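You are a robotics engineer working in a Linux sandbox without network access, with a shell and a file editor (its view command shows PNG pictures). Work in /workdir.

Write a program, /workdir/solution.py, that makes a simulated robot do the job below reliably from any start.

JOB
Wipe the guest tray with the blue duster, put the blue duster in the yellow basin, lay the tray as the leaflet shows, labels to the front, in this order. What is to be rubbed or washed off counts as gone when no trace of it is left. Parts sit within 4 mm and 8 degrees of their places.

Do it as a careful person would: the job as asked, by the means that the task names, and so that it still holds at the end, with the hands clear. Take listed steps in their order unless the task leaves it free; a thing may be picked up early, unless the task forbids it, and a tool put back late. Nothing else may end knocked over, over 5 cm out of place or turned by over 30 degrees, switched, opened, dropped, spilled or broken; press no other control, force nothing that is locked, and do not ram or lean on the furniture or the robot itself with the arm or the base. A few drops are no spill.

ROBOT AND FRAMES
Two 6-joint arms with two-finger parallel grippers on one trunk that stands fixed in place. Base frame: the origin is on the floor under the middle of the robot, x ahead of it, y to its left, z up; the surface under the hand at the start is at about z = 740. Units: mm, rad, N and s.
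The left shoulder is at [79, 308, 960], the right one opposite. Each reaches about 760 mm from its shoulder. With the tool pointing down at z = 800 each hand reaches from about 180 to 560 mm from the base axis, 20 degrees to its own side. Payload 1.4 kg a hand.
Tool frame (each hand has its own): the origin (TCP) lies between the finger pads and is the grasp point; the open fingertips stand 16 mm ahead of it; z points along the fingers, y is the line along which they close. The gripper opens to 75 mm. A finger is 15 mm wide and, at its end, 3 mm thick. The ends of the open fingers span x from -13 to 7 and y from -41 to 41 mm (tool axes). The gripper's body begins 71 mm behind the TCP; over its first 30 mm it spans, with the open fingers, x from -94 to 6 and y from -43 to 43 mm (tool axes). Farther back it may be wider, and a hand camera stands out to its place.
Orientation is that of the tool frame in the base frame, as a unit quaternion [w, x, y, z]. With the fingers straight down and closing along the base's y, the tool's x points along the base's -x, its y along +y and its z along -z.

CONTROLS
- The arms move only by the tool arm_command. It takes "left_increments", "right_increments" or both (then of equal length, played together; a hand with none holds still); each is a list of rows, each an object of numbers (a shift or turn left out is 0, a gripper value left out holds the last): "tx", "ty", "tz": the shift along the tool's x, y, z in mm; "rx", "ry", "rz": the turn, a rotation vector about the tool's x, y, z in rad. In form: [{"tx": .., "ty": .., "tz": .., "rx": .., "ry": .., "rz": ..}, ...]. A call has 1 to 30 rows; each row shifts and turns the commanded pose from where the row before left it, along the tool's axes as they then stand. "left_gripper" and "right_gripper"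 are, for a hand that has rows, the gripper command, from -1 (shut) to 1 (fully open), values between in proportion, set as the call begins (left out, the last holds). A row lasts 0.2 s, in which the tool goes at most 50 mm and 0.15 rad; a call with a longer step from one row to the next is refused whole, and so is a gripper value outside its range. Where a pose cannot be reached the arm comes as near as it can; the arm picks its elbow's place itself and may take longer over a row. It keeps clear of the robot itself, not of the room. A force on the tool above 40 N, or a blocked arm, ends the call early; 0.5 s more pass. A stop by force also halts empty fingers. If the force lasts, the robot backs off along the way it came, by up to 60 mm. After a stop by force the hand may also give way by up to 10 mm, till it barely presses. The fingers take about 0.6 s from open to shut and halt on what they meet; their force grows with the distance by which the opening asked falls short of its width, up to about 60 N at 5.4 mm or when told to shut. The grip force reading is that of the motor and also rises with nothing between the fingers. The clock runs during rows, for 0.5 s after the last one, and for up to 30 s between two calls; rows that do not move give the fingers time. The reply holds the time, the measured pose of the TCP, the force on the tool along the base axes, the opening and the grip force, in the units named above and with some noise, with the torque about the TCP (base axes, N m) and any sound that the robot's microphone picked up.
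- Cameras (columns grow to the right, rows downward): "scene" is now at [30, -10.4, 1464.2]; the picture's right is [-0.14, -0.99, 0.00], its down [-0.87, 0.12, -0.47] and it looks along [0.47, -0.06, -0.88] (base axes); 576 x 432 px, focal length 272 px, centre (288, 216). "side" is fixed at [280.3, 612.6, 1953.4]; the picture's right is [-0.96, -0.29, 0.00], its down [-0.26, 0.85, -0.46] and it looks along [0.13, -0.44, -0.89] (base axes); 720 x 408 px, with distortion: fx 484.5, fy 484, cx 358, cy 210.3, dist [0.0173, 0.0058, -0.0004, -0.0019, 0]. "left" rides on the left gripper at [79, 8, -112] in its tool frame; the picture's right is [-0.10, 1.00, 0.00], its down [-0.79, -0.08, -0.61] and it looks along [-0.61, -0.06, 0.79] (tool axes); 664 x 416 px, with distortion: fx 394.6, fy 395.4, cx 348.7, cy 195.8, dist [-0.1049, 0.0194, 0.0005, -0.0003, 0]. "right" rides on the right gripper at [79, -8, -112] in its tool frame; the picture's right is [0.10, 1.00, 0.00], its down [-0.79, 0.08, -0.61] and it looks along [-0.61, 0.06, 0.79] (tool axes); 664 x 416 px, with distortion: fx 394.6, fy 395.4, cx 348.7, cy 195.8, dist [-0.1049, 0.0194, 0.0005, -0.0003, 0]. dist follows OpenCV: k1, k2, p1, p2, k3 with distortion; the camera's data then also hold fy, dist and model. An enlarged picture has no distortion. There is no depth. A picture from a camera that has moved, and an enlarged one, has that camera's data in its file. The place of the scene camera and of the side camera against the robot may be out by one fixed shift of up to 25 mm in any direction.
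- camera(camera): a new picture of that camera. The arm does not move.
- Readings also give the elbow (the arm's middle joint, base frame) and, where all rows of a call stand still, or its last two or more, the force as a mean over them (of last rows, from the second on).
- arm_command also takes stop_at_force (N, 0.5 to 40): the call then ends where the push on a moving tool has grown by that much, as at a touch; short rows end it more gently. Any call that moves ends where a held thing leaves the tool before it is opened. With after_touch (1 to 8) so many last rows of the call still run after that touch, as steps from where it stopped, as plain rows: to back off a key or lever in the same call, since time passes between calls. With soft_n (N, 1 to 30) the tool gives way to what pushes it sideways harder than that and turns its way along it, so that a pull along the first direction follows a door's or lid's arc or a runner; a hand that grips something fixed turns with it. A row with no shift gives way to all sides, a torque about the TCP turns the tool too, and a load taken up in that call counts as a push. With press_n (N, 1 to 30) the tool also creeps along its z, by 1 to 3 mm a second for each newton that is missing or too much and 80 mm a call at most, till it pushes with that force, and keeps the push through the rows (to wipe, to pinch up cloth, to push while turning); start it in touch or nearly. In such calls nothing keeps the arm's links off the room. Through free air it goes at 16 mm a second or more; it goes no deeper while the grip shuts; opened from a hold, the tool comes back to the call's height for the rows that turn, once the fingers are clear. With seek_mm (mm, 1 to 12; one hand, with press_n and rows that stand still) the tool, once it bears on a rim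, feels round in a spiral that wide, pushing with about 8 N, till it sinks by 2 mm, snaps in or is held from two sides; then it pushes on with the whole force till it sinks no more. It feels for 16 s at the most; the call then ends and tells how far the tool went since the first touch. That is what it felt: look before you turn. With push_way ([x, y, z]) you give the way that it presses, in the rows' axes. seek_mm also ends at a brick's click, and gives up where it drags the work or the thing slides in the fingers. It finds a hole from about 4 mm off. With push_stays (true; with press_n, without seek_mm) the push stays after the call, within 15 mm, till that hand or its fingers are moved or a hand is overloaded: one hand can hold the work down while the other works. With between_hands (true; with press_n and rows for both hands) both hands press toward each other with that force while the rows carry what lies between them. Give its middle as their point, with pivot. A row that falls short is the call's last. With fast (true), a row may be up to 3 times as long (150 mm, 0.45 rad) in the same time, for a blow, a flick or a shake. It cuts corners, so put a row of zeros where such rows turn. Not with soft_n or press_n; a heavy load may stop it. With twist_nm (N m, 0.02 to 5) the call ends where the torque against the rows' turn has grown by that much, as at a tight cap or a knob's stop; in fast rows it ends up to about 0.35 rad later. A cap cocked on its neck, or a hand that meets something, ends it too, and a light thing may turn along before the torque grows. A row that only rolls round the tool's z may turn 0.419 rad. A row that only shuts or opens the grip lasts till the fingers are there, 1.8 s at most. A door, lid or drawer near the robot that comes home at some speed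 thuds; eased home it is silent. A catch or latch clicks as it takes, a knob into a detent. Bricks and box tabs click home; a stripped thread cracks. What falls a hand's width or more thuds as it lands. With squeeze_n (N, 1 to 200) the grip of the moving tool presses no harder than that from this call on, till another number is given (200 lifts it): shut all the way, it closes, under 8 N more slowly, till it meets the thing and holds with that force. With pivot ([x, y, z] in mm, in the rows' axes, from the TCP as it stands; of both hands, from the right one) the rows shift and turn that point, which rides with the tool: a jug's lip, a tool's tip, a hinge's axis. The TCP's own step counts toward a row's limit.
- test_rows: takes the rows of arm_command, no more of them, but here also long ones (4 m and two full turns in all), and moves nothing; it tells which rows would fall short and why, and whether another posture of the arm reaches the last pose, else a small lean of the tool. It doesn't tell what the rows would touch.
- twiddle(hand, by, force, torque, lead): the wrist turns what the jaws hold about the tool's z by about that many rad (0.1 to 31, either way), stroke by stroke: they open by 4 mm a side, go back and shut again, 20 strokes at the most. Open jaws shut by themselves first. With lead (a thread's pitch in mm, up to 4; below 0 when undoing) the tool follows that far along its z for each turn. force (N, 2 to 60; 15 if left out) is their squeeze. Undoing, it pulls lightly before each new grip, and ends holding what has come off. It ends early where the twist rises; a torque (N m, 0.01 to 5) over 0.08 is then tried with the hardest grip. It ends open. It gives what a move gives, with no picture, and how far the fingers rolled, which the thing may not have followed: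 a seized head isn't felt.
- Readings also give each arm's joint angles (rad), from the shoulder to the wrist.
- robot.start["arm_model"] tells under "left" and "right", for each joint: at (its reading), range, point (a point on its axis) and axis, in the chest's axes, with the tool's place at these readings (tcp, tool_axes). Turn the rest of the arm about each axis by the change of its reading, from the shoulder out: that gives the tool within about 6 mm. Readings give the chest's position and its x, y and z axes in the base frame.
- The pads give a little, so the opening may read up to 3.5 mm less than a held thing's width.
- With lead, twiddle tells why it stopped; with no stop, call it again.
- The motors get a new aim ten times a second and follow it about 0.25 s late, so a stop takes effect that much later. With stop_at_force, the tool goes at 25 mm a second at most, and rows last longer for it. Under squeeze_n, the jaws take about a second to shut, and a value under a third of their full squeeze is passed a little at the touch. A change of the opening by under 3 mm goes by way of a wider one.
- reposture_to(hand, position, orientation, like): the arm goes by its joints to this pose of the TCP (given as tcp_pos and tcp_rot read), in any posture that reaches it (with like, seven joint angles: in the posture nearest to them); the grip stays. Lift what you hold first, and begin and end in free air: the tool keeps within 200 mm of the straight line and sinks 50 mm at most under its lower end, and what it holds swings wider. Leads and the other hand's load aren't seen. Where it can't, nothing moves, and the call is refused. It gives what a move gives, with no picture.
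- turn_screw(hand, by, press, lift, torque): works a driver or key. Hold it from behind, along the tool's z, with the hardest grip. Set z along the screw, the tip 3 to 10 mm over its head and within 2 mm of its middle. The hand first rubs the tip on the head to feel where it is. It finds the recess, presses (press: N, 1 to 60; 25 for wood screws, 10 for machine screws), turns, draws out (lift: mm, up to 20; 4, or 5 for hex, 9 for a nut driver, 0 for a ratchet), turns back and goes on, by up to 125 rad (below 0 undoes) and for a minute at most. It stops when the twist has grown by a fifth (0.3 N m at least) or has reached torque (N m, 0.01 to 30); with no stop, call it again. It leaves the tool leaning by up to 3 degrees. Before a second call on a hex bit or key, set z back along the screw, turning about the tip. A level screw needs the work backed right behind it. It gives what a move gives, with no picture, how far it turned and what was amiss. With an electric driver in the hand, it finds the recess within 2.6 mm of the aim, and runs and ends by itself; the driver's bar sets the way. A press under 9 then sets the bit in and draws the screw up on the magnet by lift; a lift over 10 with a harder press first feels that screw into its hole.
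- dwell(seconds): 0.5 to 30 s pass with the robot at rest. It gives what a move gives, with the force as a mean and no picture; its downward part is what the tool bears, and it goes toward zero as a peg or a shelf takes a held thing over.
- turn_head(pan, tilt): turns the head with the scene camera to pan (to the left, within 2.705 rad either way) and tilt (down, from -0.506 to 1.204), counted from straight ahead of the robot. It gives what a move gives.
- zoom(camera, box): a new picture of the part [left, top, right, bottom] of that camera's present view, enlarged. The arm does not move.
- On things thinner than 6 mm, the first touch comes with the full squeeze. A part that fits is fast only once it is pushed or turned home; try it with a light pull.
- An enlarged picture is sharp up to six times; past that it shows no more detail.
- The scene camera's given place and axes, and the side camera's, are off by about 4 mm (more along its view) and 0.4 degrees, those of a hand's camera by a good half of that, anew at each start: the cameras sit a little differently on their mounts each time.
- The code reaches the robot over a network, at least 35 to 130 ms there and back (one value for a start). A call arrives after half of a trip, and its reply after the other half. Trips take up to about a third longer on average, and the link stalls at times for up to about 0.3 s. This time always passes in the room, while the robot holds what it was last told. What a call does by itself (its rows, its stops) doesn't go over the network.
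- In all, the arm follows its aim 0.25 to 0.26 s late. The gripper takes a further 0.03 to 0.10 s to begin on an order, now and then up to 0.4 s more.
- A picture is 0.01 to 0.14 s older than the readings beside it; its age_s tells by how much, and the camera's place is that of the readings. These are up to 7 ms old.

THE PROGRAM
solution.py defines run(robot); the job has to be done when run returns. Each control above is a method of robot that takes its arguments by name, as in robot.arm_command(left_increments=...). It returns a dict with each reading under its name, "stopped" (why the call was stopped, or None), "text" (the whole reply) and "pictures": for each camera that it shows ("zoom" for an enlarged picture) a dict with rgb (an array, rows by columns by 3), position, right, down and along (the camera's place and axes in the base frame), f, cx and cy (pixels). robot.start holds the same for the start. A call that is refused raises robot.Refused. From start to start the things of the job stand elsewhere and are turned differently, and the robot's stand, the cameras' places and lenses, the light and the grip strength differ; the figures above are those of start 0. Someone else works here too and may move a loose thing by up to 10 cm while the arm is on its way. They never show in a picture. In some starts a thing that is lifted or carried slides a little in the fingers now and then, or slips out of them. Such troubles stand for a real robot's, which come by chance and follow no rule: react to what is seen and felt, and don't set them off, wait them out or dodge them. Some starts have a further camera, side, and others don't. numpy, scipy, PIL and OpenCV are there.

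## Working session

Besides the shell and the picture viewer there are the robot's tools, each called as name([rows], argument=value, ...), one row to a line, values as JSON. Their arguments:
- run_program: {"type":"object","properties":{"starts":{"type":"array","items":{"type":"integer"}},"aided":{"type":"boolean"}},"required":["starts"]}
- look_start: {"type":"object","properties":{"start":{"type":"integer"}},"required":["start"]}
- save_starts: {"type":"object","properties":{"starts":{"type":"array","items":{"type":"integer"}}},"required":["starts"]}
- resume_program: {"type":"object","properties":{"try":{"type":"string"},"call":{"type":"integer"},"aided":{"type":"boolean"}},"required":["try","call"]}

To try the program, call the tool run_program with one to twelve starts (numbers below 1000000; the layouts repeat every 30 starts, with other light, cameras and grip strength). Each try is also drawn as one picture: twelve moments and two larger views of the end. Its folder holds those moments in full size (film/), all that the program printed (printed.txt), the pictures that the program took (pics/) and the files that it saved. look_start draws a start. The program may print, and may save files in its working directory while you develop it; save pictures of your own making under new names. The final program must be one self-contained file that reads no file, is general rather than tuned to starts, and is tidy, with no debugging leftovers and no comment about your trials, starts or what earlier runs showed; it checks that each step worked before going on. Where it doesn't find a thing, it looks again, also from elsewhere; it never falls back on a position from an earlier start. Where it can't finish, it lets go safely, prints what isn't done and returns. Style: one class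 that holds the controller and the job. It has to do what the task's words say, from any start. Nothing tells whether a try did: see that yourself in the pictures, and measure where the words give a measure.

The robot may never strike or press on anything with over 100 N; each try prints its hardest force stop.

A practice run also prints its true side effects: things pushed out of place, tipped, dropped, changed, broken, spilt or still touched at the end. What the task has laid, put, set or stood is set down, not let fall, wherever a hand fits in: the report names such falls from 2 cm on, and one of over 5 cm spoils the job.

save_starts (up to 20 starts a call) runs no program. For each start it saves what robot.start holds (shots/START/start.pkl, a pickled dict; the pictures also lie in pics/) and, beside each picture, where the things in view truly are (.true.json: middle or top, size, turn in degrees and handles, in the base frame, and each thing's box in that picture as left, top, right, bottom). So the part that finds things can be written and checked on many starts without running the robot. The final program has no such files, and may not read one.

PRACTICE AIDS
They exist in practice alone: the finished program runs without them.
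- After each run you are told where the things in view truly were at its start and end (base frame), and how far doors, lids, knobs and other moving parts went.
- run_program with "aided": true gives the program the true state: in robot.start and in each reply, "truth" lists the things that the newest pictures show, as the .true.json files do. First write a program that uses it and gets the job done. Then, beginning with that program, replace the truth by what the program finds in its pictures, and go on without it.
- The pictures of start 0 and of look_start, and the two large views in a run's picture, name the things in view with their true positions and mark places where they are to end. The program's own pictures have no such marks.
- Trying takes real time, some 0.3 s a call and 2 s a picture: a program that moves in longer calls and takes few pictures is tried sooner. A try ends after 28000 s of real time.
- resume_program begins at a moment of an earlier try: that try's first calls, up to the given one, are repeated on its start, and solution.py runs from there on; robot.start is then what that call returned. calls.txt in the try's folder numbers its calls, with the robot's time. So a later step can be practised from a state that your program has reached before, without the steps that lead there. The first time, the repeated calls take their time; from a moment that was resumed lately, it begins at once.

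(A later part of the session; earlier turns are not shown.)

```bash
cd /workdir; cat dev/geom.py dev/shapes.py dev/parts.py
```

```text
import time
from types import SimpleNamespace as Record

import cv2
import numpy as np
from scipy.ndimage import gaussian_filter1d, maximum_filter1d
from scipy.spatial import ConvexHull
from scipy.spatial.transform import Rotation

TABLE = 740.0
UP = np.array([0.0, 0.0, 1.0])


# ---------------------------------------------------------------- poses

def rot(vector):
    return cv2.Rodrigues(np.array(vector, float))[0]


def rotvec(R):
    return Rotation.from_matrix(R).as_rotvec()


def about(axis, angle):
    """Rotations about one coordinate axis, for an angle or an array of angles."""
    K = np.cross(np.eye(3), np.eye(3)[axis])
    angle = np.asarray(angle, float)[..., None, None]
    return np.eye(3) + np.sin(angle) * K + (1 - np.cos(angle)) * (K @ K)


def rx(angle):
    return about(0, angle)


def ry(angle):
    return about(1, angle)


def rz(angle):
    return about(2, angle)


def pose(R=np.eye(3), p=(0, 0, 0)):
    T = np.zeros(np.broadcast_shapes(np.shape(R)[:-2], np.shape(p)[:-1]) + (4, 4))
    T[..., :3, :3], T[..., :3, 3], T[..., 3, 3] = R, p, 1
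    return T


def flat(x, y, z, yaw=0.0):
    return pose(rz(yaw), (x, y, z))


def inv(T):
    R = np.swapaxes(T[..., :3, :3], -1, -2)
    return pose(R, -(R @ T[..., :3, 3:])[..., 0])


def apply(T, points):
    """The points moved by a pose, or by each pose of an array."""
    points = np.asarray(points, float)
    origin = T[..., :3, 3] if T.ndim == 2 or points.ndim == 1 else T[..., None, :3, 3]
    return points @ np.swapaxes(T[..., :3, :3], -1, -2) + origin


def shifted(T, shift):
    return pose(T[..., :3, :3], T[..., :3, 3] + shift)


def twist(step, pivot):
    """The motion that turns by step[3:] about the pivot and shifts by step[:3]."""
    R = rot(step[3:])
    return pose(R, pivot - R @ pivot + step[:3])


def between(A, B):
    """Shift and rotation vector that lead from pose A to pose B, in base axes."""
    return np.r_[B[:3, 3] - A[:3, 3], rotvec(B[:3, :3] @ A[:3, :3].T)]


def heading(T):
    return np.arctan2(T[1, 0], T[0, 0])


def wrap(angle, period=2 * np.pi):
    return (angle + period / 2) % period - period / 2


def unit(v):
    return v / np.maximum(np.linalg.norm(v, axis=-1, keepdims=True), 1e-9)


def dot(a, b):
    return (a * b).sum(-1)


def spread(*deviations):
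    return np.diag(np.array(deviations, float) ** 2)


# ---------------------------------------------------------------- shapes
# A shape stands on z = 0 with its front towards -y. Its edges are rows of point, tangent, the two
# adjoining normals and rounding radius. Screens hide what is behind them; solids are kept clear of.

def outline(length, width, corner, step=4.0):
    """Points and outward normals round a rectangle with rounded corners (or a circle)."""
    points, normals = [], []
    half = np.array([length / 2 - corner, width / 2 - corner, 0])
    for k, signs in enumerate(([1, 1, 0], [-1, 1, 0], [-1, -1, 0], [1, -1, 0])):
        centre, after = half * signs, half * [-signs[1], signs[0], 0]
        count = int(np.ceil(corner * np.pi / 2 / step))
        for angle in (k + (np.arange(count) + 0.5) / max(count, 1)) * np.pi / 2:
            normals.append(rz(angle)[:, 0])
            points.append(centre + corner * normals[-1])
        count = int(np.linalg.norm(after - centre) / step)
        for share in (np.arange(count) + 0.5) / max(count, 1):
            normals.append(rz((k + 1) * np.pi / 2)[:, 0])
            points.append(centre + (after - centre) * share + corner * normals[-1])
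    return np.array(points), np.array(normals)


def brim(length, width, corner, z, facing=1, rounding=0.0, inward=False, x=0.0, step=4.0):
    """The edge between a wall and a level face that looks up (1) or down (-1)."""
    points, normals = outline(length, width, corner, step)
    normals = -normals if inward else normals
    level = np.tile(UP * facing, (len(points), 1))
    points = points + [x, 0, z] - rounding * (normals + level)
    return np.c_[points, np.cross(UP, normals), normals, level, np.full(len(points), rounding)]


def ring(diameter, z, **options):
    return brim(diameter, diameter, diameter / 2, z, **options)


def posts(length, width, low, high, rounding=0.0):
    """The four upright edges of a block."""
    return np.array([[sx * (length / 2 - rounding), sy * (width / 2 - rounding), z, *UP,
                      sx, 0, 0, 0, sy, 0, rounding]
                     for sx in (-1, 1) for sy in (-1, 1) for z in np.arange(low + 2, high - 1, 4.0)])


def block(length, width, height, rounding=0.0):
    return [brim(length, width, rounding, height, 1, rounding),
            brim(length, width, rounding, 0, -1, rounding),
            posts(length, width, rounding, height - rounding, rounding)]


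def lathe(profile):
    """Points on the wall of a turned body, whose outline depends on where it is seen from."""
    rows = []
    for (z0, r0), (z1, r1) in zip(profile, profile[1:]):
        count = int(np.hypot(z1 - z0, r1 - r0) / 4)
        for share in (np.arange(count) + 0.5) / max(count, 1):
            rows.append([z0 + (z1 - z0) * share, r0 + (r1 - r0) * share, (r1 - r0) / (z1 - z0)])
    return np.array(rows).reshape(-1, 3)


def convex(points):
    points = np.array(points, float)
    middle = points.mean(0)
    return Record(points=points, planes=np.unique(ConvexHull(points).equations.round(5), axis=0),
                  middle=middle, radius=np.linalg.norm(points - middle, axis=1).max())


def box(x, y, z):
    return convex([[a, b, c] for a in x for b in y for c in z])


def slab(length, width, height):
    return box((-length / 2, length / 2), (-width / 2, width / 2), (0, height))


def turned(profile):
    angles = np.arange(20) * np.pi / 10
    return convex([[r * np.cos(a), r * np.sin(a), z] for z, r in profile for a in angles])


def solid(length, width, corner, low, high, wall=0.0, frame=np.eye(4)):
    """An upright prism with rounded corners; with a wall thickness, only its wall."""
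    return Record(length=length, width=width, corner=corner, low=low, high=high, wall=wall, frame=frame)


def distance(points, body, T):
    """How far points lie outside a solid of a thing at T."""
    local = apply(inv(T @ body.frame), points)
    x = np.abs(local[..., 0]) - body.length / 2 + body.corner
    y = np.abs(local[..., 1]) - body.width / 2 + body.corner
    side = np.hypot(np.maximum(x, 0), np.maximum(y, 0)) + np.minimum(np.maximum(x, y), 0) - body.corner
    if body.wall:
        side = np.maximum(side, -side - body.wall)
    level = np.maximum(local[..., 2] - body.high, body.low - local[..., 2])
    return np.hypot(np.maximum(side, 0), np.maximum(level, 0)) + np.minimum(np.maximum(side, level), 0)


def surface(body):
    """Rows of point and normal, spread over the outside of a solid."""
    height = body.high - body.low
    step = np.sqrt(body.length * body.width + (body.length + body.width) * height) / 7
    rim, normals = outline(body.length, body.width, body.corner, step)
    rows = [np.c_[rim + z * UP, normals]
            for z in np.linspace(body.low + 1, body.high - 1, int(height / step) + 2)]
    for share in (0.3, 0.65, 0.9):
        face = share * rim[::1 if share > 0.5 else 3]
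        rows += [np.c_[face + z * UP, np.tile(facing * UP, (len(face), 1))]
                 for z, facing in ((body.low, -1), (body.high, 1))]
    rows = np.vstack(rows)
    return np.c_[apply(body.frame, rows[:, :3]), rows[:, 3:] @ body.frame[:3, :3].T]


# ---------------------------------------------------------------- the things of the job

ROUND, HALF_TURN, ONE_WAY = 24, 2, 1
ON_FACE, ON_SIDE, ON_HEAD = rx(np.pi / 2), ry(np.pi / 2), rx(np.pi)


def make_shape(edges, solids, screens=(), wall=(), pinches=(), turns=HALF_TURN, tumbles=(),
               floor=0.0, squeeze=20.0, play=2.5, crisp=0.8, tinted=lambda points: True, face=None):
    """Turns is how often the outline repeats in a full turn, tumbles how it lies when tipped over.

    Floor is the height at which it carries what is put into it, play how far it may be off as it
    enters its own place, crisp the share of its edges that a picture can be expected to show,
    tinted tells where it has its main colour, and face holds the lines of its flat label as boxes.
    """
    skin = np.vstack([surface(body) for body in solids])
    rests = [pose(R, [0, 0, 0]) for R in (np.eye(3), *tumbles)]
    middle = (skin[:, :3].min(0) + skin[:, :3].max(0)) / 2
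    for rest in rests:
        rest[:3, 3] = -np.r_[apply(rest, middle)[:2], apply(rest, skin[:, :3])[:, 2].min()]
    return Record(edges=np.vstack(edges), wall=lathe(wall), screens=list(screens), halo=1.0,
                  solids=solids, skin=skin, tinted=np.ones(len(skin), bool) & tinted(skin[:, :3]),
                  middle=middle, radius=np.linalg.norm(skin[:, :3] - middle, axis=1).max(),
                  height=skin[:, 2].max(), rests=rests, pinches=sum(pinches, []), turns=turns,
                  floor=floor, squeeze=squeeze, play=play, crisp=crisp, face=face)


def pinch(z, width, axis=None, cost=0.0, along=(0,), across=(0,)):
    """Places for the pads, which close along the thing's x (0), its y (1), or any diameter."""
    return [Record(point=np.array([x, y, z], float), width=width, axis=axis, cost=cost + abs(x) / 40)
            for x in along for y in across]


def tub(length, width, corner, height, wall, top, bottom, floor, **options):
    inner = max(corner - wall / 2, 0)
    edges = [brim(length, width, corner, height, 1, top), brim(length, width, corner, 0, -1, bottom),
             brim(length - 2 * wall, width - 2 * wall, inner, height, 1, top, inward=True)]
    solids = [solid(length, width, corner, 0, height, wall), solid(length, width, corner, 0, floor)]
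    return make_shape(edges, solids, floor=floor, **options)


def holder(width, height, holes):
    pinches = [pinch(height / 2, width, 1, along=(0, -30, 30, -55, 55))]
    return make_shape(block(192, width, height) + holes, [solid(192, width, 0, 0, height)],
                      [slab(192, width, height)], pinches=pinches, tumbles=[ON_FACE, ON_HEAD],
                      floor=5.0, squeeze=35.0, crisp=0.7)


def carton(height):
    pinches = [pinch(z, width, axis, cost + extra) for width, axis, cost in ((22, 1, 0), (45, 0, 0.4))
               for z, extra in ((height - 20, 0), (height - 10, 0.3), (height - 35, 0.6))]
    face = Record(frame=pose(ON_FACE, (0, -11, height - 25)), half=np.array([17.0, 17.0]),
                  boxes=[(-14.5, 14.5, 3.0, 8.0), (-6.5, 6.5, -8.7, -3.2)])
    return make_shape(block(45, 22, height), [solid(45, 22, 0, 0, height)], [slab(45, 22, height)],
                      pinches=pinches, tumbles=[ON_FACE, ON_SIDE, ON_HEAD], squeeze=15.0, play=1.0, face=face)


def leaflet():
    lean = pose(rx(-np.pi / 6), (0, 0, 2))
    rim = brim(424, 294, 0, 0, rounding=0.0, step=8.0)
    board = lean @ pose(rx(np.pi / 2), (0, 0, 147))
    edges = np.c_[apply(board, rim[:, :3]), (rim[:, 3:12].reshape(-1, 3, 3) @ board[:3, :3].T).reshape(-1, 9),
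                  rim[:, 12]]
    solids = [solid(424, 294, 0, -6, 0, frame=board), solid(424, 150, 0, 0, 6, frame=flat(0, 75, 0))]
    screen = convex(apply(board, box((-212, 212), (-147, 147), (-4, 0)).points))
    shape = make_shape([edges], solids, [screen], turns=ONE_WAY)
    shape.rests = [np.eye(4)]
    return shape


TRAY = tub(354, 258, 3, 20, 8.1, 2.4, 3.9, 4.0, crisp=0.7)
BASIN = tub(190.4, 170.4, 20.8, 27.9, 3, 1, 9.8, 4.0, crisp=0.7,
            tinted=lambda points: np.abs(points[:, :2]).max(1) > 70)
DISH = tub(86, 58, 10.5, 18, 3.9, 1.1, 4.2, 4.0, crisp=0.55, tumbles=[ON_FACE, ON_HEAD],
           pinches=[pinch(10, 58, 1, along=(0, -15, 15, -26, 26)), pinch(15, 4, 0, 2.0, (0, -10, 10), (-41, 41)),
                    pinch(15, 4, 1, 2.0, (0, -22, 22), (-27, 27))])
LEAFLET = leaflet()
STAND = holder(52, 24, [ring(37, 24, inward=True, x=x) for x in (-69, -23, 23, 69)])
RACK = holder(40, 30, [brim(47, 24, 0, 30, inward=True, x=x) for x in (-60, 0, 60)])
TALL_CARTON, SHORT_CARTON = carton(100), carton(75)
BOTTLE = make_shape(
    [ring(23.6, 95, rounding=0.9, step=3), ring(23.6, 81.5, facing=-1, step=3), ring(35, 70.4),
     ring(35, 0, facing=-1, rounding=3.7)],
    [solid(35, 35, 17.5, 0, 74), solid(23.6, 23.6, 11.8, 74, 95)],
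    [turned([(1, 17), (70.4, 17), (80.5, 11)]), turned([(81.5, 11.5), (94.5, 11.5)])],
    wall=[(3, 17.5), (70.4, 17.5)], turns=ROUND, tumbles=[ON_FACE], play=1.4,
    pinches=[pinch(57, 35), pinch(89.5, 23.6, cost=0.6), pinch(45, 35, cost=0.6)],
    tinted=lambda points: (np.abs(points[:, 2] - 43) > 16) & (np.hypot(points[:, 0], points[:, 1]) > 13))
SOAP = make_shape(
    block(58, 38, 22, 4.5) + [brim(56, 15, 0, 22, inward=True)], [solid(58, 38, 4.5, 0, 22)],
    [convex(np.r_[slab(52, 32, 22).points, slab(58, 38, 16).points + [0, 0, 3]])],
    pinches=[pinch(z, width, axis, (z - 14) / 10, along) for z in (14, 17.5)
             for width, axis, along in ((58, 0, (0, -8, 8)), (38, 1, (0, -16, 16)))],
    tumbles=[ON_FACE, ON_SIDE, ON_HEAD], play=6.0, crisp=0.7,
    tinted=lambda points: (np.abs(points[:, 1]) > 8) | (points[:, 2] < 20),
    face=Record(frame=flat(0, 0, 22), half=np.array([25.0, 5.5]),
                boxes=[(-22.5, -16.6, -2.2, 4), (-16, -2.4, -2.2, 2.7), (-2, 1, -2.2, 3.6), (3.3, 7.7, -2.2, 4),
                       (8, 22.7, -2.2, 2.7), (17.7, 20.2, -3.8, -2.2)]))
COASTER = make_shape(
    [ring(60, 16, rounding=1.9), ring(60, 0, facing=-1, rounding=3.2),
     ring(51.9, 16, inward=True, rounding=0.8)], [solid(60, 60, 30, 0, 16, 5), solid(60, 60, 30, 0, 4)],
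    wall=[(3, 30), (14, 30)], pinches=[pinch(8.5, 60), pinch(15, 6, None, 2.0, across=(-27, 27))],
    turns=ROUND, tumbles=[ON_HEAD, ON_FACE], floor=4.0, crisp=0.7)
GLASS = make_shape(
    [ring(53.6, 85), ring(49.6, 85, inward=True), ring(45.3, 0, facing=-1)],
    [solid(50, 50, 25, 0, 45), solid(53.6, 53.6, 26.8, 45, 85)], wall=[(0, 22.65), (85, 26.8)],
    pinches=[pinch(70, 53), pinch(50, 51, cost=0.8)], turns=ROUND, tumbles=[ON_FACE, ON_HEAD],
    floor=70.2, play=2.0, crisp=0.55)
COVER = make_shape(
    [ring(58.7, 15.8, rounding=1.0), ring(58.7, 0, facing=-1)], [solid(58.7, 58.7, 29.35, 0, 15.8)],
    [turned([(0, 29), (15.5, 29)])], wall=[(0, 29.35), (15, 29.35)], pinches=[pinch(8.5, 58.7)],
    turns=ROUND, tumbles=[ON_HEAD, ON_FACE], squeeze=9.0, play=1.2)
DUSTER = make_shape([np.zeros((0, 13))], [solid(100, 100, 10, 0, 18)], [slab(104, 104, 18)],
                    pinches=[pinch(11, 31, 0), pinch(11, 31, 1)], turns=4, squeeze=200.0)
PLATE = Record(T=np.eye(4), shape=Record(
    solids=[solid(260, 850, 0, 600, 892, frame=flat(32, 0, 0))], middle=np.array([32.0, 0, 830]),
    radius=460.0, floor=0.0, screens=[box((-98, 162), (-425, 425), (830, 892))], halo=8.0))

# Logarithms of red and of blue over green and of green itself, against the table; the last's spread.
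COLOURS = {
    "table": (0.0, 0.0, -0.05, 0.22), "tray": (-0.01, 0.02, 0.58, 0.15), "white": (0.05, -0.055, 0.42, 0.3),
    "teak": (0.39, -0.5, -0.6, 0.55), "yellow": (0.21, -0.95, 0.0, 0.35), "green": (-0.46, -0.09, -0.1, 0.45),
    "pink": (0.28, -0.03, 0.0, 0.35), "sky": (-0.28, 0.28, -0.3, 0.4), "blue": (-0.21, 1.04, -0.9, 0.45),
    "slate": (-0.065, -0.02, -0.3, 0.3), "glass": (-0.11, -0.03, 0.1, 0.25)}

FIXTURES = [("tray", TRAY, "tray"), ("leaflet", LEAFLET, "white"), ("basin", BASIN, "yellow"),
            ("duster", DUSTER, "blue")]

# The leaflet, step by step: name, shape, colour, what it goes into, and where in that (right, back).
LAYOUT = [
    ("carton rack", RACK, "teak", "tray", (-58, 85)),
    ("bottle stand", STAND, "teak", "tray", (-58, 2)),
    ("soap dish", DISH, "slate", "tray", (-58, -75)),
    ("back coaster", COASTER, "teak", "tray", (118.5, 50)),
    ("front coaster", COASTER, "teak", "tray", (118.5, -45)),
    ("vanity kit", SHORT_CARTON, "white", "carton rack", (0, 0)),
    ("shower cap", SHORT_CARTON, "sky", "carton rack", (60, 0)),
    ("dental kit", TALL_CARTON, "green", "carton rack", (-60, 0)),
    ("conditioner", BOTTLE, "white", "bottle stand", (-23, 0)),
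    ("shower gel", BOTTLE, "green", "bottle stand", (23, 0)),
    ("shampoo", BOTTLE, "yellow", "bottle stand", (-69, 0)),
    ("body lotion", BOTTLE, "pink", "bottle stand", (69, 0)),
    ("soap", SOAP, "white", "soap dish", (0, 0)),
    ("back glass", GLASS, "glass", "back coaster", (0, 0)),
    ("front glass", GLASS, "glass", "front coaster", (0, 0)),
    ("back cover", COVER, "white", "back glass", (0, 0)),
    ("front cover", COVER, "white", "front glass", (0, 0))]
LAYOUT_STEPS = (5, 8, 12, 15, 17)


def make_things():
    """All things by name, as yet without a pose."""
    things = {}
    for name, shape, colour, *place in FIXTURES + LAYOUT:
        things[name] = Record(name=name, shape=shape, colour=colour, T=None, tries=0, alarms=0, searches=0, missed_at=[],
                              holder=things[place[0]] if place else None, spot=place[1] if place else None)
        forget(things[name])
    return things


def middle_of(thing):
    return apply(thing.T, thing.shape.middle)


def lowest(shape, T):
    return apply(T, shape.skin[:, :3])[..., 2].min(-1)


def upright(T):
    return T[2, 2] > 0.95


def seat_in(thing, T):
    """Where the leaflet wants a thing whose holder stands at T, the latter turned to the front."""
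    return T @ flat(*thing.spot, thing.holder.shape.floor)


def due_pose(thing):
    """The place that the leaflet gives to a thing, by the tray."""
    return seat_in(thing, due_pose(thing.holder)) if thing.holder else thing.T


def home_pose(thing):
    """The same by its holder, as that stands."""
    holder = thing.holder
    front = heading(due_pose(holder))
    turn = 0.0 if holder.shape.turns == ROUND else wrap(heading(holder.T) - front, np.pi)
    return seat_in(thing, flat(*holder.T[:3, 3], front + turn))
```

```bash
cd /workdir; cat dev/vision.py dev/track.py dev/arm.py
```

```text
# ---------------------------------------------------------------- pictures

def make_view(picture, T):
    """A picture with its camera's pose; its blinds are the parts of the robot that hide things in it."""
    rgb = picture["rgb"].astype(np.float32)
    return Record(rgb=rgb, smooth=cv2.GaussianBlur(rgb, (0, 0), 0.7), T=T, f=picture["f"], blinds=[PLATE],
                  centre=np.array([picture["cx"], picture["cy"]]) - 0.5)


def given_pose(picture):
    axes = np.c_[picture["right"], picture["down"], picture["along"]]
    return pose(Rotation.from_matrix(axes).as_matrix(), picture["position"])


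def project(view, points):
    local = (points - view.T[:3, 3]) @ view.T[:3, :3]
    depth = np.maximum(local[..., 2], 1.0)
    return view.centre + view.f * local[..., :2] / depth[..., None], depth


def on_level(view, pixels, z):
    """Where the rays through these pixels meet the level z."""
    pixels = np.asarray(pixels, float)
    rays = np.concatenate([(pixels - view.centre) / view.f, np.ones_like(pixels[..., :1])], -1)
    rays = rays @ view.T[:3, :3].T
    return view.T[:3, 3] + rays * ((z - view.T[2, 3]) / rays[..., 2:])


def in_frame(view, pixels, margin=2):
    size = np.array(view.rgb.shape[1::-1])
    return ((pixels > margin) & (pixels < size - 1 - margin)).all(-1)


def sample(image, pixels):
    """Interpolated image values at a two-dimensional array of pixel positions."""
    pixels = pixels.astype(np.float32)
    return np.concatenate([cv2.remap(image, pixels[k:k + 30000], None, cv2.INTER_LINEAR,
                                     borderMode=cv2.BORDER_REPLICATE)
                           for k in range(0, len(pixels), 30000)])


def hidden(eye, points, screen, T, margin):
    """Which points lie behind or in the convex screen (grown by the margin) that stands at T."""
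    middle, rays = apply(T, screen.middle) - eye, points - eye
    near = middle @ middle - (rays @ middle) ** 2 / dot(rays, rays) < (screen.radius + 2 * abs(margin)) ** 2
    if near.any():
        start = screen.planes[:, :3] @ apply(inv(T), eye) + screen.planes[:, 3] - margin
        rate = rays[near] @ T[:3, :3] @ screen.planes[:, :3].T
        cross = -start / np.where(np.abs(rate) < 1e-9, 1e-9, rate)
        enter = np.where(rate < 0, cross, 0).max(1)
        near[near] = enter < np.minimum(np.where(rate >= 0, cross, 1).min(1), 1)
    return near


def contour(shape, T, eye):
    """Points and tangents of the edges that a shape at T shows to an eye."""
    eye = apply(inv(T), eye)
    edges = shape.edges
    points, tangents, first, second = (edges[:, k:k + 3] for k in (0, 3, 6, 9))
    sight = unit(eye - points)
    a, b = dot(first, sight) > 0, dot(second, sight) > 0
    middle = unit(first + second)
    across = unit(np.cross(tangents, sight))
    across *= np.sign(dot(across, middle))[:, None]
    points = points + edges[:, 12:] * np.where((a & b)[:, None], middle, across)
    shown = (a | b) & ~(a & b & (edges[:, 12] > 1.6))
    points, tangents = [points[shown]], [tangents[shown]]
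    z, radius, slope = shape.wall.T
    cosine = (radius + slope * (eye[2] - z)) / max(np.hypot(*eye[:2]), 1e-6)
    z, radius, slope, cosine = (v[np.abs(cosine) < 0.98] for v in (z, radius, slope, cosine))
    for side in (-1, 1):
        angle = np.arctan2(eye[1], eye[0]) + side * np.arccos(cosine)
        c, s = np.cos(angle), np.sin(angle)
        points.append(np.c_[radius * c, radius * s, z])
        tangents.append(unit(np.c_[slope * c, slope * s, np.ones_like(z)]))
    points, tangents = np.vstack(points), np.vstack(tangents)
    for screen in shape.screens:
        shown = ~hidden(eye, points, screen, np.eye(4), -0.6)
        points, tangents = points[shown], tangents[shown]
    return apply(T, points), tangents @ T[:3, :3].T


def unobstructed(eye, points, owners, things):
    """Which points no thing hides; owners holds for each point the id of the thing it lies on."""
    shown = np.ones(len(points), bool)
    for thing in things:
        for screen in thing.shape.screens:
            shown &= (owners == id(thing)) | ~hidden(eye, points, screen, thing.T, thing.shape.halo)
    return shown


def visible_edges(view, things, screens):
    eye = view.T[:3, 3]
    found = [contour(thing.shape, thing.T, eye) for thing in things]
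    points, tangents = (np.vstack([f[k] for f in found]) for k in (0, 1))
    owners = np.concatenate([np.full(len(f[0]), id(t)) for f, t in zip(found, things)])
    pixels, depth = project(view, points)
    along = project(view, points + tangents)[0] - pixels
    keep = in_frame(view, pixels) & (depth > 30) & (np.linalg.norm(along, axis=1) * depth > 0.2 * view.f)
    if keep.any():
        keep[keep] = unobstructed(eye, points[keep], owners[keep], screens)
    return Record(points=points[keep], pixels=pixels[keep], depth=depth[keep], owners=owners[keep],
                  normals=unit(along[keep])[:, ::-1] * [1, -1])


def edge_profiles(view, edges, reach):
    """How strongly the colour steps across each edge, at offsets from -reach to reach pixels."""
    offsets = np.arange(-reach - 1, reach + 2)[None, :, None]
    line = edges.pixels[:, None] + offsets * edges.normals[:, None]
    along = edges.normals[:, None, ::-1] * [1, -1]
    before, centre, after = (sample(view.smooth, line + k * along) for k in (-1.5, 0, 1.5))
    colour = (before + centre + after) / 3
    level = cv2.blur(colour.mean(-1), (5, 1))[:, 1:-1] + 20

    def size(step):
        grey = step.mean(-1, keepdims=True)
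        return np.sqrt(grey[..., 0] ** 2 + 1.5 * ((step - grey) ** 2).sum(-1)) / level

    across, lengthwise = size(colour[:, 2:] - colour[:, :-2]), size((after - before)[:, 1:-1])
    return np.maximum(across - 0.5 * lengthwise, 0) * in_frame(view, line[:, 1:-1], 1)


def edge_peaks(profiles):
    """Saturated strength of each local maximum of the profiles, and its refined offset."""
    before, here, after = profiles[:, :-2], profiles[:, 1:-1], profiles[:, 2:]
    peak = (here >= before) & (here > after)
    shift = 0.5 * (before - after) / np.minimum(before - 2 * here + after, -1e-6)
    offset = np.arange(here.shape[1]) - here.shape[1] // 2 + np.where(peak, shift, 0)
    rival = maximum_filter1d(here, 9, axis=1)
    return peak * here ** 2 / (here ** 2 + 0.05 ** 2) * np.sqrt(here / (rival + 1e-6)), offset


def edge_rates(view, edges, pivot):
    """Pixels that each edge moves across itself for a shift of, and a turn about, the pivot."""
    R = view.T[:3, :3]
    ray = (edges.pixels - view.centre) / view.f
    slope = np.c_[edges.normals, -dot(edges.normals, ray)] * (view.f / edges.depth)[:, None] @ R.T
    return np.c_[slope, np.cross(edges.points - pivot, slope)]


def search_step(strength, rates, rng):
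    """The step, in units of its prior spread, that puts the most edges on colour steps."""
    rows, middle = np.arange(len(rates)), strength.shape[1] // 2
    if len(rows) > 400:
        rows = rng.choice(rows, 400, replace=False)
    strength, rates = strength[rows], rates[rows]
    extent = np.sqrt((rates ** 2).sum(1).mean())
    stiffness = rates.T @ rates / len(rates)
    steps = np.vstack([np.zeros(6), 1.2 * rng.standard_normal((1500, 6))])
    for blur in np.geomspace(max(extent / 3, 1.5), 0.9, 7):
        blurred = strength.copy()
        for d in range(-int(3 * blur), int(3 * blur) + 1):
            blurred = np.maximum(blurred, np.roll(strength, d, 1) * np.exp(-0.5 * (d / blur) ** 2))
        blurred -= 0.7 * blurred.mean(1, keepdims=True)
        columns = np.clip(np.rint(steps @ rates.T).astype(int) + middle, 0, 2 * middle)
        scores = blurred[np.arange(len(rows)), columns].mean(1) - 0.004 * (steps ** 2).sum(1)
        best = steps[np.argsort(-scores)[:40]]
        jitter = np.linalg.cholesky(np.linalg.inv(stiffness / (0.4 * blur) ** 2 + 4 * np.eye(6)))
        steps = np.vstack([best, np.repeat(best, 25, 0) + rng.standard_normal((1000, 6)) @ jitter.T])
    return best[0]


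def fit(view, things, screens, pivot, prior):
    """Moves the things as one body until their edges lie on the picture's.

    The prior is the covariance of a shift of, and a turn about, the pivot. The result holds the
    step, what the picture tells of it (information), and the share of each thing's edges found.
    """
    rng = np.random.default_rng(0)
    root = np.linalg.cholesky(prior)
    moved = [Record(shape=thing.shape, T=thing.T) for thing in things]
    others = [s for s in screens if not any(s is thing for thing in things)]
    result = Record(step=np.zeros(6), information=np.zeros((6, 6)), support=0.0, count=0,
                    shares=[np.nan] * len(things), motion=np.eye(4))
    for stage, width in enumerate((2.5, 2.5, 1.5, 1.0)):
        edges = visible_edges(view, moved, moved + others)
        if len(edges.points) < 12:
            break
        rates = edge_rates(view, edges, pivot + result.step[:3])
        scale = (1.0, 0.25, 0.0, 0.0)[stage]
        extent = scale * np.percentile(np.linalg.norm(rates @ root, axis=1), 80)
        strength, offset = edge_peaks(edge_profiles(view, edges, int(min(3 * extent, 120)) + 7))
        step = np.zeros(6)
        if extent > 1.5:
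            step = scale * root @ search_step(strength, scale * rates @ root, rng)
        noise = 0.5 ** 2 + (0.3 * view.f / edges.depth) ** 2
        rows = np.arange(len(rates))
        for _ in range(5):
            miss = offset - (rates @ step)[:, None]
            match = strength / (1 + (miss / width) ** 2) ** 2
            column = match.argmax(1)
            weight = match[rows, column] / noise / 3
            information = rates.T @ (rates * weight[:, None])
            pull = rates.T @ (weight * offset[rows, column]) - np.linalg.solve(prior, result.step)
            step = np.linalg.solve(information + np.linalg.inv(prior), pull)
        result.step = result.step + step
        result.motion = twist(result.step, pivot)
        for copy, thing in zip(moved, things):
            copy.T = result.motion @ thing.T
        found = (strength * np.exp(-0.5 * miss ** 2 / (2 * noise[:, None]))).max(1)
        result.information, result.support, result.count = information, found.mean(), len(found)
        own = [found[edges.owners == id(copy)] for copy in moved]
        result.shares = [f.mean() if len(f) > 45 else np.nan for f in own]
    return result




# ---------------------------------------------------------------- where a hand truly is
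# An arm's errors are learnt from its camera by a Kalman filter. They are: lasting offsets of the
# joints, offsets that fade as the arm moves on, the camera's seat, and the robot's stand.

LASTING, FADING, SEAT, STAND_ERROR = (slice(k, k + 6) for k in (0, 6, 12, 18))
FADING_SPREAD = np.array([2.0, 3.0, 3.0, 3.0, 3.0, 3.0]) / 1000
FIRST_DOUBT = spread(0.012, *[0.028] * 5, *FADING_SPREAD, *[2.2] * 3, *[0.005] * 3,
                     6, 6, 2, 0.004, 0.004, 0.008)
TABLE_MIDDLE = np.array([400.0, 0.0, TABLE])


def make_arm(name, start):
    side, q = SIDES[name], read_joints(start, name)
    read = tool_pose(side, q)
    return Record(name=name, side=side, q=q, command=read, in_step=False, sag=SAG.copy(),
                  play=np.zeros(6), errors=np.zeros(24), doubt=FIRST_DOUBT.copy(),
                  mount=inv(read) @ given_pose(start["pictures"][name]),
                  opening=FULL_OPENING, gap=FULL_OPENING, held=None, grip=None, parked=False, calibrated=False)


def note_joints(arm, q):
    keep = np.ones(24)
    keep[FADING] = np.exp(-np.linalg.norm(q - arm.q) / 1.5)
    arm.errors = arm.errors * keep
    arm.doubt = arm.doubt * np.outer(keep, keep) + FIRST_DOUBT * (1 - keep ** 2)
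    arm.play = np.clip(arm.play - (q - arm.q), -BACKLASH, BACKLASH)
    arm.q = q


def joint_offsets(arm):
    return arm.errors[LASTING] + arm.errors[FADING] + arm.play


def true_tool(arm, q=None):
    """Where the tool truly is at these readings, or at the present ones."""
    q = arm.q if q is None else q
    return twist(arm.errors[STAND_ERROR], TABLE_MIDDLE) @ tool_pose(arm.side, q + joint_offsets(arm))


def readings_for(arm, T):
    """The joint readings at which the tool truly has this pose, or each of these."""
    return solve_joints(arm.side, inv(twist(arm.errors[STAND_ERROR], TABLE_MIDDLE)) @ T) - joint_offsets(arm)


def camera_seat(arm):
    return twist(arm.errors[SEAT], arm.mount[:3, 3]) @ arm.mount


def carry_over(lever):
    """Turns a shift and turn about one point into those about a point that lies a lever away."""
    return np.block([[np.eye(3), np.cross(np.eye(3), lever).T], [np.zeros((3, 3)), np.eye(3)]])


def camera_rates(arm, pivot):
    """How the camera shifts and turns, about the pivot, with each of the arm's errors."""
    tool = true_tool(arm)
    joints = joint_rates(arm.side, arm.q + joint_offsets(arm), pivot)
    seat = carry_over(pivot - apply(tool, arm.mount[:3, 3])) @ np.kron(np.eye(2), tool[:3, :3])
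    return np.hstack([joints, joints, seat, carry_over(pivot - TABLE_MIDDLE)])


def learn(arm, rates, prior, step, information):
    """Takes in a measurement that has moved its prior by a step and adds this information."""
    gain = arm.doubt @ rates.T @ np.linalg.inv(prior)
    arm.errors = arm.errors + gain @ step
    arm.doubt = arm.doubt - gain @ (prior - np.linalg.inv(np.linalg.inv(prior) + information)) @ gain.T


def locate_camera(arm, view, landmarks, screens):
    """Fits the hand's picture to the things around, learns from it, and tells how well they agree.

    Where they do not, the fit is tried again with more doubt about what has been learnt.
    """
    view.T = true_tool(arm) @ camera_seat(arm)
    pivot = view.T[:3, 3] + 220 * view.T[:3, 2]
    rates, least = camera_rates(arm, pivot), 0.42
    for doubt in (arm.doubt, arm.doubt + 0.25 * FIRST_DOUBT):
        prior = rates @ doubt @ rates.T + spread(0.4, 0.4, 0.4, 0.002, 0.002, 0.002)
        result = fit(view, landmarks, screens, pivot, 2 * prior)
        if result.support > least and result.count > 60:
            arm.doubt = doubt
            learn(arm, rates, prior, -result.step, result.information)
            view.T = true_tool(arm) @ camera_seat(arm)
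            break
        if doubt is not arm.doubt or result.count < 250:
            break
        least = max(result.support + 0.2, 0.55)
    return result


# ---------------------------------------------------------------- the arms
# Joints, from the shoulder out: swing, lift, elbow, wrist pitch, wrist roll, spin.

SIDES = {"left": 1.0, "right": -1.0}
JOINT_AXES = (2, 1, 1, 1, 0, 2)
LINKS = np.array([[20, 0, 0], [0, 0, 264], [-60, 0, 245], [0, 0, 74], [0, 0, 0], [44, 0, 166.3]])
JOINT_LOW = np.array([-2.55, -1.53, 0.26, -1.536, -1.53, -2.059])
JOINT_HIGH = np.array([2.55, 2.05, 3.05, 1.536, 1.53, 2.059])
FRICTION = np.array([4.5, 15.5, 6.5, 7.5, 9.3, 6.3]) / 1000
SAG = np.array([0.0, -1.3, -2.6, 0.0, 0.0, 0.0]) / 1000
SCATTER = np.array([1.8, 3.5, 4.5, 3.5, 2.2, 2.6]) / 1000
BACKLASH = np.array([3.0, 0.0, 0.0, 0.0, 2.0, 1.0]) / 1000
FULL_OPENING = 75.0


def chain(side, q):
    """Points on the joints' axes, the axes and the tool's pose, for one or many sets of angles."""
    R, p = np.eye(3), np.array([60, 300 * side, 960]) + np.zeros(q.shape[:-1] + (3,))
    points, axes = [], []
    for k, (axis, link) in enumerate(zip(JOINT_AXES, LINKS)):
        R = R @ about(axis, q[..., k])
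        points.append(p)
        axes.append(R[..., axis])
        p = p + R @ link
    return np.stack(points, -2), np.stack(axes, -2), pose(R, p)


def tool_pose(side, q):
    return chain(side, q)[2]


def joint_rates(side, q, point):
    """How a point that rides on the tool shifts and turns with each joint."""
    points, axes, _ = chain(side, q)
    return np.c_[np.cross(axes, point - points), axes].T


def solve_joints(side, T):
    """Joint angles for one or many tool poses; not a number where the arm is too short."""
    wrist = T[..., :3, 3] - T[..., :3, :3] @ LINKS[5] - [60, 300 * side, 960]
    swing = np.arctan2(wrist[..., 1], wrist[..., 0])
    M = rz(-swing) @ T[..., :3, :3]
    pitch = np.arctan2(M[..., 0, 2], M[..., 2, 2]) % (2 * np.pi)
    out = np.hypot(wrist[..., 0], wrist[..., 1]) - LINKS[0, 0] - LINKS[3, 2] * np.sin(pitch)
    up = wrist[..., 2] - LINKS[3, 2] * np.cos(pitch)
    upper, fore = np.linalg.norm(LINKS[1:3], axis=1)
    cosine = (out ** 2 + up ** 2 - upper ** 2 - fore ** 2) / (2 * upper * fore)
    bend = np.arccos(np.where(np.abs(cosine) < 1, cosine, np.nan))
    lift = np.arctan2(out, up) - np.arctan2(fore * np.sin(bend), upper + fore * cosine)
    elbow = bend + np.arctan2(-LINKS[2, 0], LINKS[2, 2])
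    return np.stack([swing, lift, elbow, pitch - lift - elbow, -np.arcsin(M[..., 1, 2].clip(-1, 1)),
                     np.arctan2(M[..., 1, 0], M[..., 1, 1])], -1)


def joint_room(q):
    """How far the angles stay from the nearest limit, the stretched elbow counting as nearer."""
    room = np.minimum(q - JOINT_LOW - [0, 0, 0.13, 0, 0, 0], JOINT_HIGH - q).min(-1)
    return np.nan_to_num(room, nan=-1.0)


def read_joints(reply, name):
    """The joint angles of a reply, refined by the tool's place, which is given more finely."""
    side, raw = SIDES[name], reply[name + "_joint angles"]
    q = np.array([-side * raw[0], raw[1], raw[3], raw[4], side * (np.pi / 2 - raw[5]), -side * raw[6]])
    place = tool_pose(side, q)[:3, 3]
    rates = joint_rates(side, q, place)[:3]
    return q + rates.T @ np.linalg.solve(rates @ rates.T + 300 ** 2 * np.eye(3),
                                         reply[name + "_tcp_pos"] - place)


def row_between(A, B):
    step = inv(A) @ B
    return np.r_[step[:3, 3], rotvec(step[:3, :3])]


def joint_line(start, end, count):
    return start + (end - start) * np.linspace(0, 1, count + 1)[1:, None]


def tool_line(A, B, step, turn):
    """Poses that lead straight from A to B, at most a step and a turn apart."""
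    move = between(A, B)
    count = int(max(np.linalg.norm(move[:3]) / step, np.linalg.norm(move[3:]) / turn)) + 1
    return np.array([twist(move * k / count, A[:3, 3]) @ A for k in range(1, count + 1)])


def least_joints(rates, miss):
    """The joint steps that best make up for a miss, given that each joint that moves adds scatter."""
    best, lowest_cost = np.zeros(6), np.inf
    for code in range(1, 64):
        used = (code >> np.arange(6)) % 2 == 1
        step = np.zeros(6)
        step[used] = np.linalg.lstsq(rates[:, used], miss, rcond=None)[0]
        cost = ((rates @ step - miss) ** 2).sum() + ((rates * SCATTER)[:, used] ** 2).sum()
        if cost < lowest_cost and np.abs(step[used]).min() > 0.0016:
            best, lowest_cost = step, cost
    return best


def finger_section(z):
    """Back edge and thickness of a finger at this height along the tool."""
    levels = (-70, -50, -40, -30, -15, 0, 16)
    return (np.interp(z, levels, (-97, -86, -62, -50, -35, -22, -6)),
            np.interp(z, levels, (28, 28, 25, 18, 10, 6, 3)))


def hand_spheres():
    """Spheres that fill the hand: x, y, z, radius, and which way each moves as the fingers open."""
    rows = []
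    for z in (14.5, 9, 3, -4, -12, -21, -31, -42, -56):
        back, thickness = finger_section(z)
        radius = thickness / 2
        count = int((7 - back - thickness) / max(thickness, 6)) + 2
        for x in np.linspace(back + radius, 7 - radius, count):
            rows += [[x, side * radius, z, radius, side] for side in (-1, 1)]
    rows += [[x, y, -84, 15, 0] for x in np.linspace(-84, -6, 5) for y in (-30, -10, 10, 30)]
    rows += [[-44, 0, z, radius, 0] for z, radius in ((-115, 36), (-145, 38), (-172, 45))]
    rows += [[x, 0, -113, 9, 0] for x in (10, 27, 44, 61)]
    rows += [[79.5 + x, y, -113.5 + z, 8.5, 0] for y in (-13, 0, 13) for x, z in ((1, 6), (6, -1), (-1, -6), (-6, 1))]
    return np.array(rows)


HAND_SPHERES = hand_spheres()


def hand_points(opening):
    """Middles of the hand's spheres in the tool frame, for one or many openings."""
    sideways = np.asarray(opening, float)[..., None] / 2 * HAND_SPHERES[:, 4]
    return HAND_SPHERES[:, :3] + sideways[..., None] * [0, 1, 0]


def arm_spheres(side, q, tool, opening):
    """Middles and radii of spheres that fill the hand, the wrist and the forearm."""
    points = chain(side, q)[0]
    shares = np.array([[0.0], [0.25], [0.5], [0.75]])
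    fore = points[..., 3:4, :] + shares * (points[..., 2:3, :] - points[..., 3:4, :])
    return (np.concatenate([apply(tool, hand_points(opening)), points[..., 4:5, :], fore], -2),
            np.r_[HAND_SPHERES[:, 3], [45] * 5])


def hand_shape(opening):
    """The hand as something that hides things from a camera."""
    def section(z, side):
        back, thickness = finger_section(z)
        return [[x, side * (opening / 2 + y), z] for x in (7, back) for y in (0, thickness)]

    fingers = [convex(section(low, side) + section(high, side))
               for side in (-1, 1) for low, high in ((16, -15), (-15, -40), (-40, -70))]
    return Record(halo=3.0, screens=fingers + [box((-97, 8), (-45, 45), (-100, -68)),
                                               box((-84, -4), (-40, 40), (-215, -100))])


def arm_shape(side, q):
    """The links of an arm and its camera as something that hides things from the head."""
    points, _, T = chain(side, q)
    cube = box((-1, 1), (-1, 1), (-1, 1)).points
    links = [(points[1], points[2], 42), (points[2], points[3], 45), (points[3], points[4], 42),
             (apply(T, [0, 0, -113]), apply(T, [80, 0, -113]), 22)]
    return Record(halo=12.0, screens=[convex(np.r_[a + r * cube, b + r * cube]) for a, b, r in links])
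```

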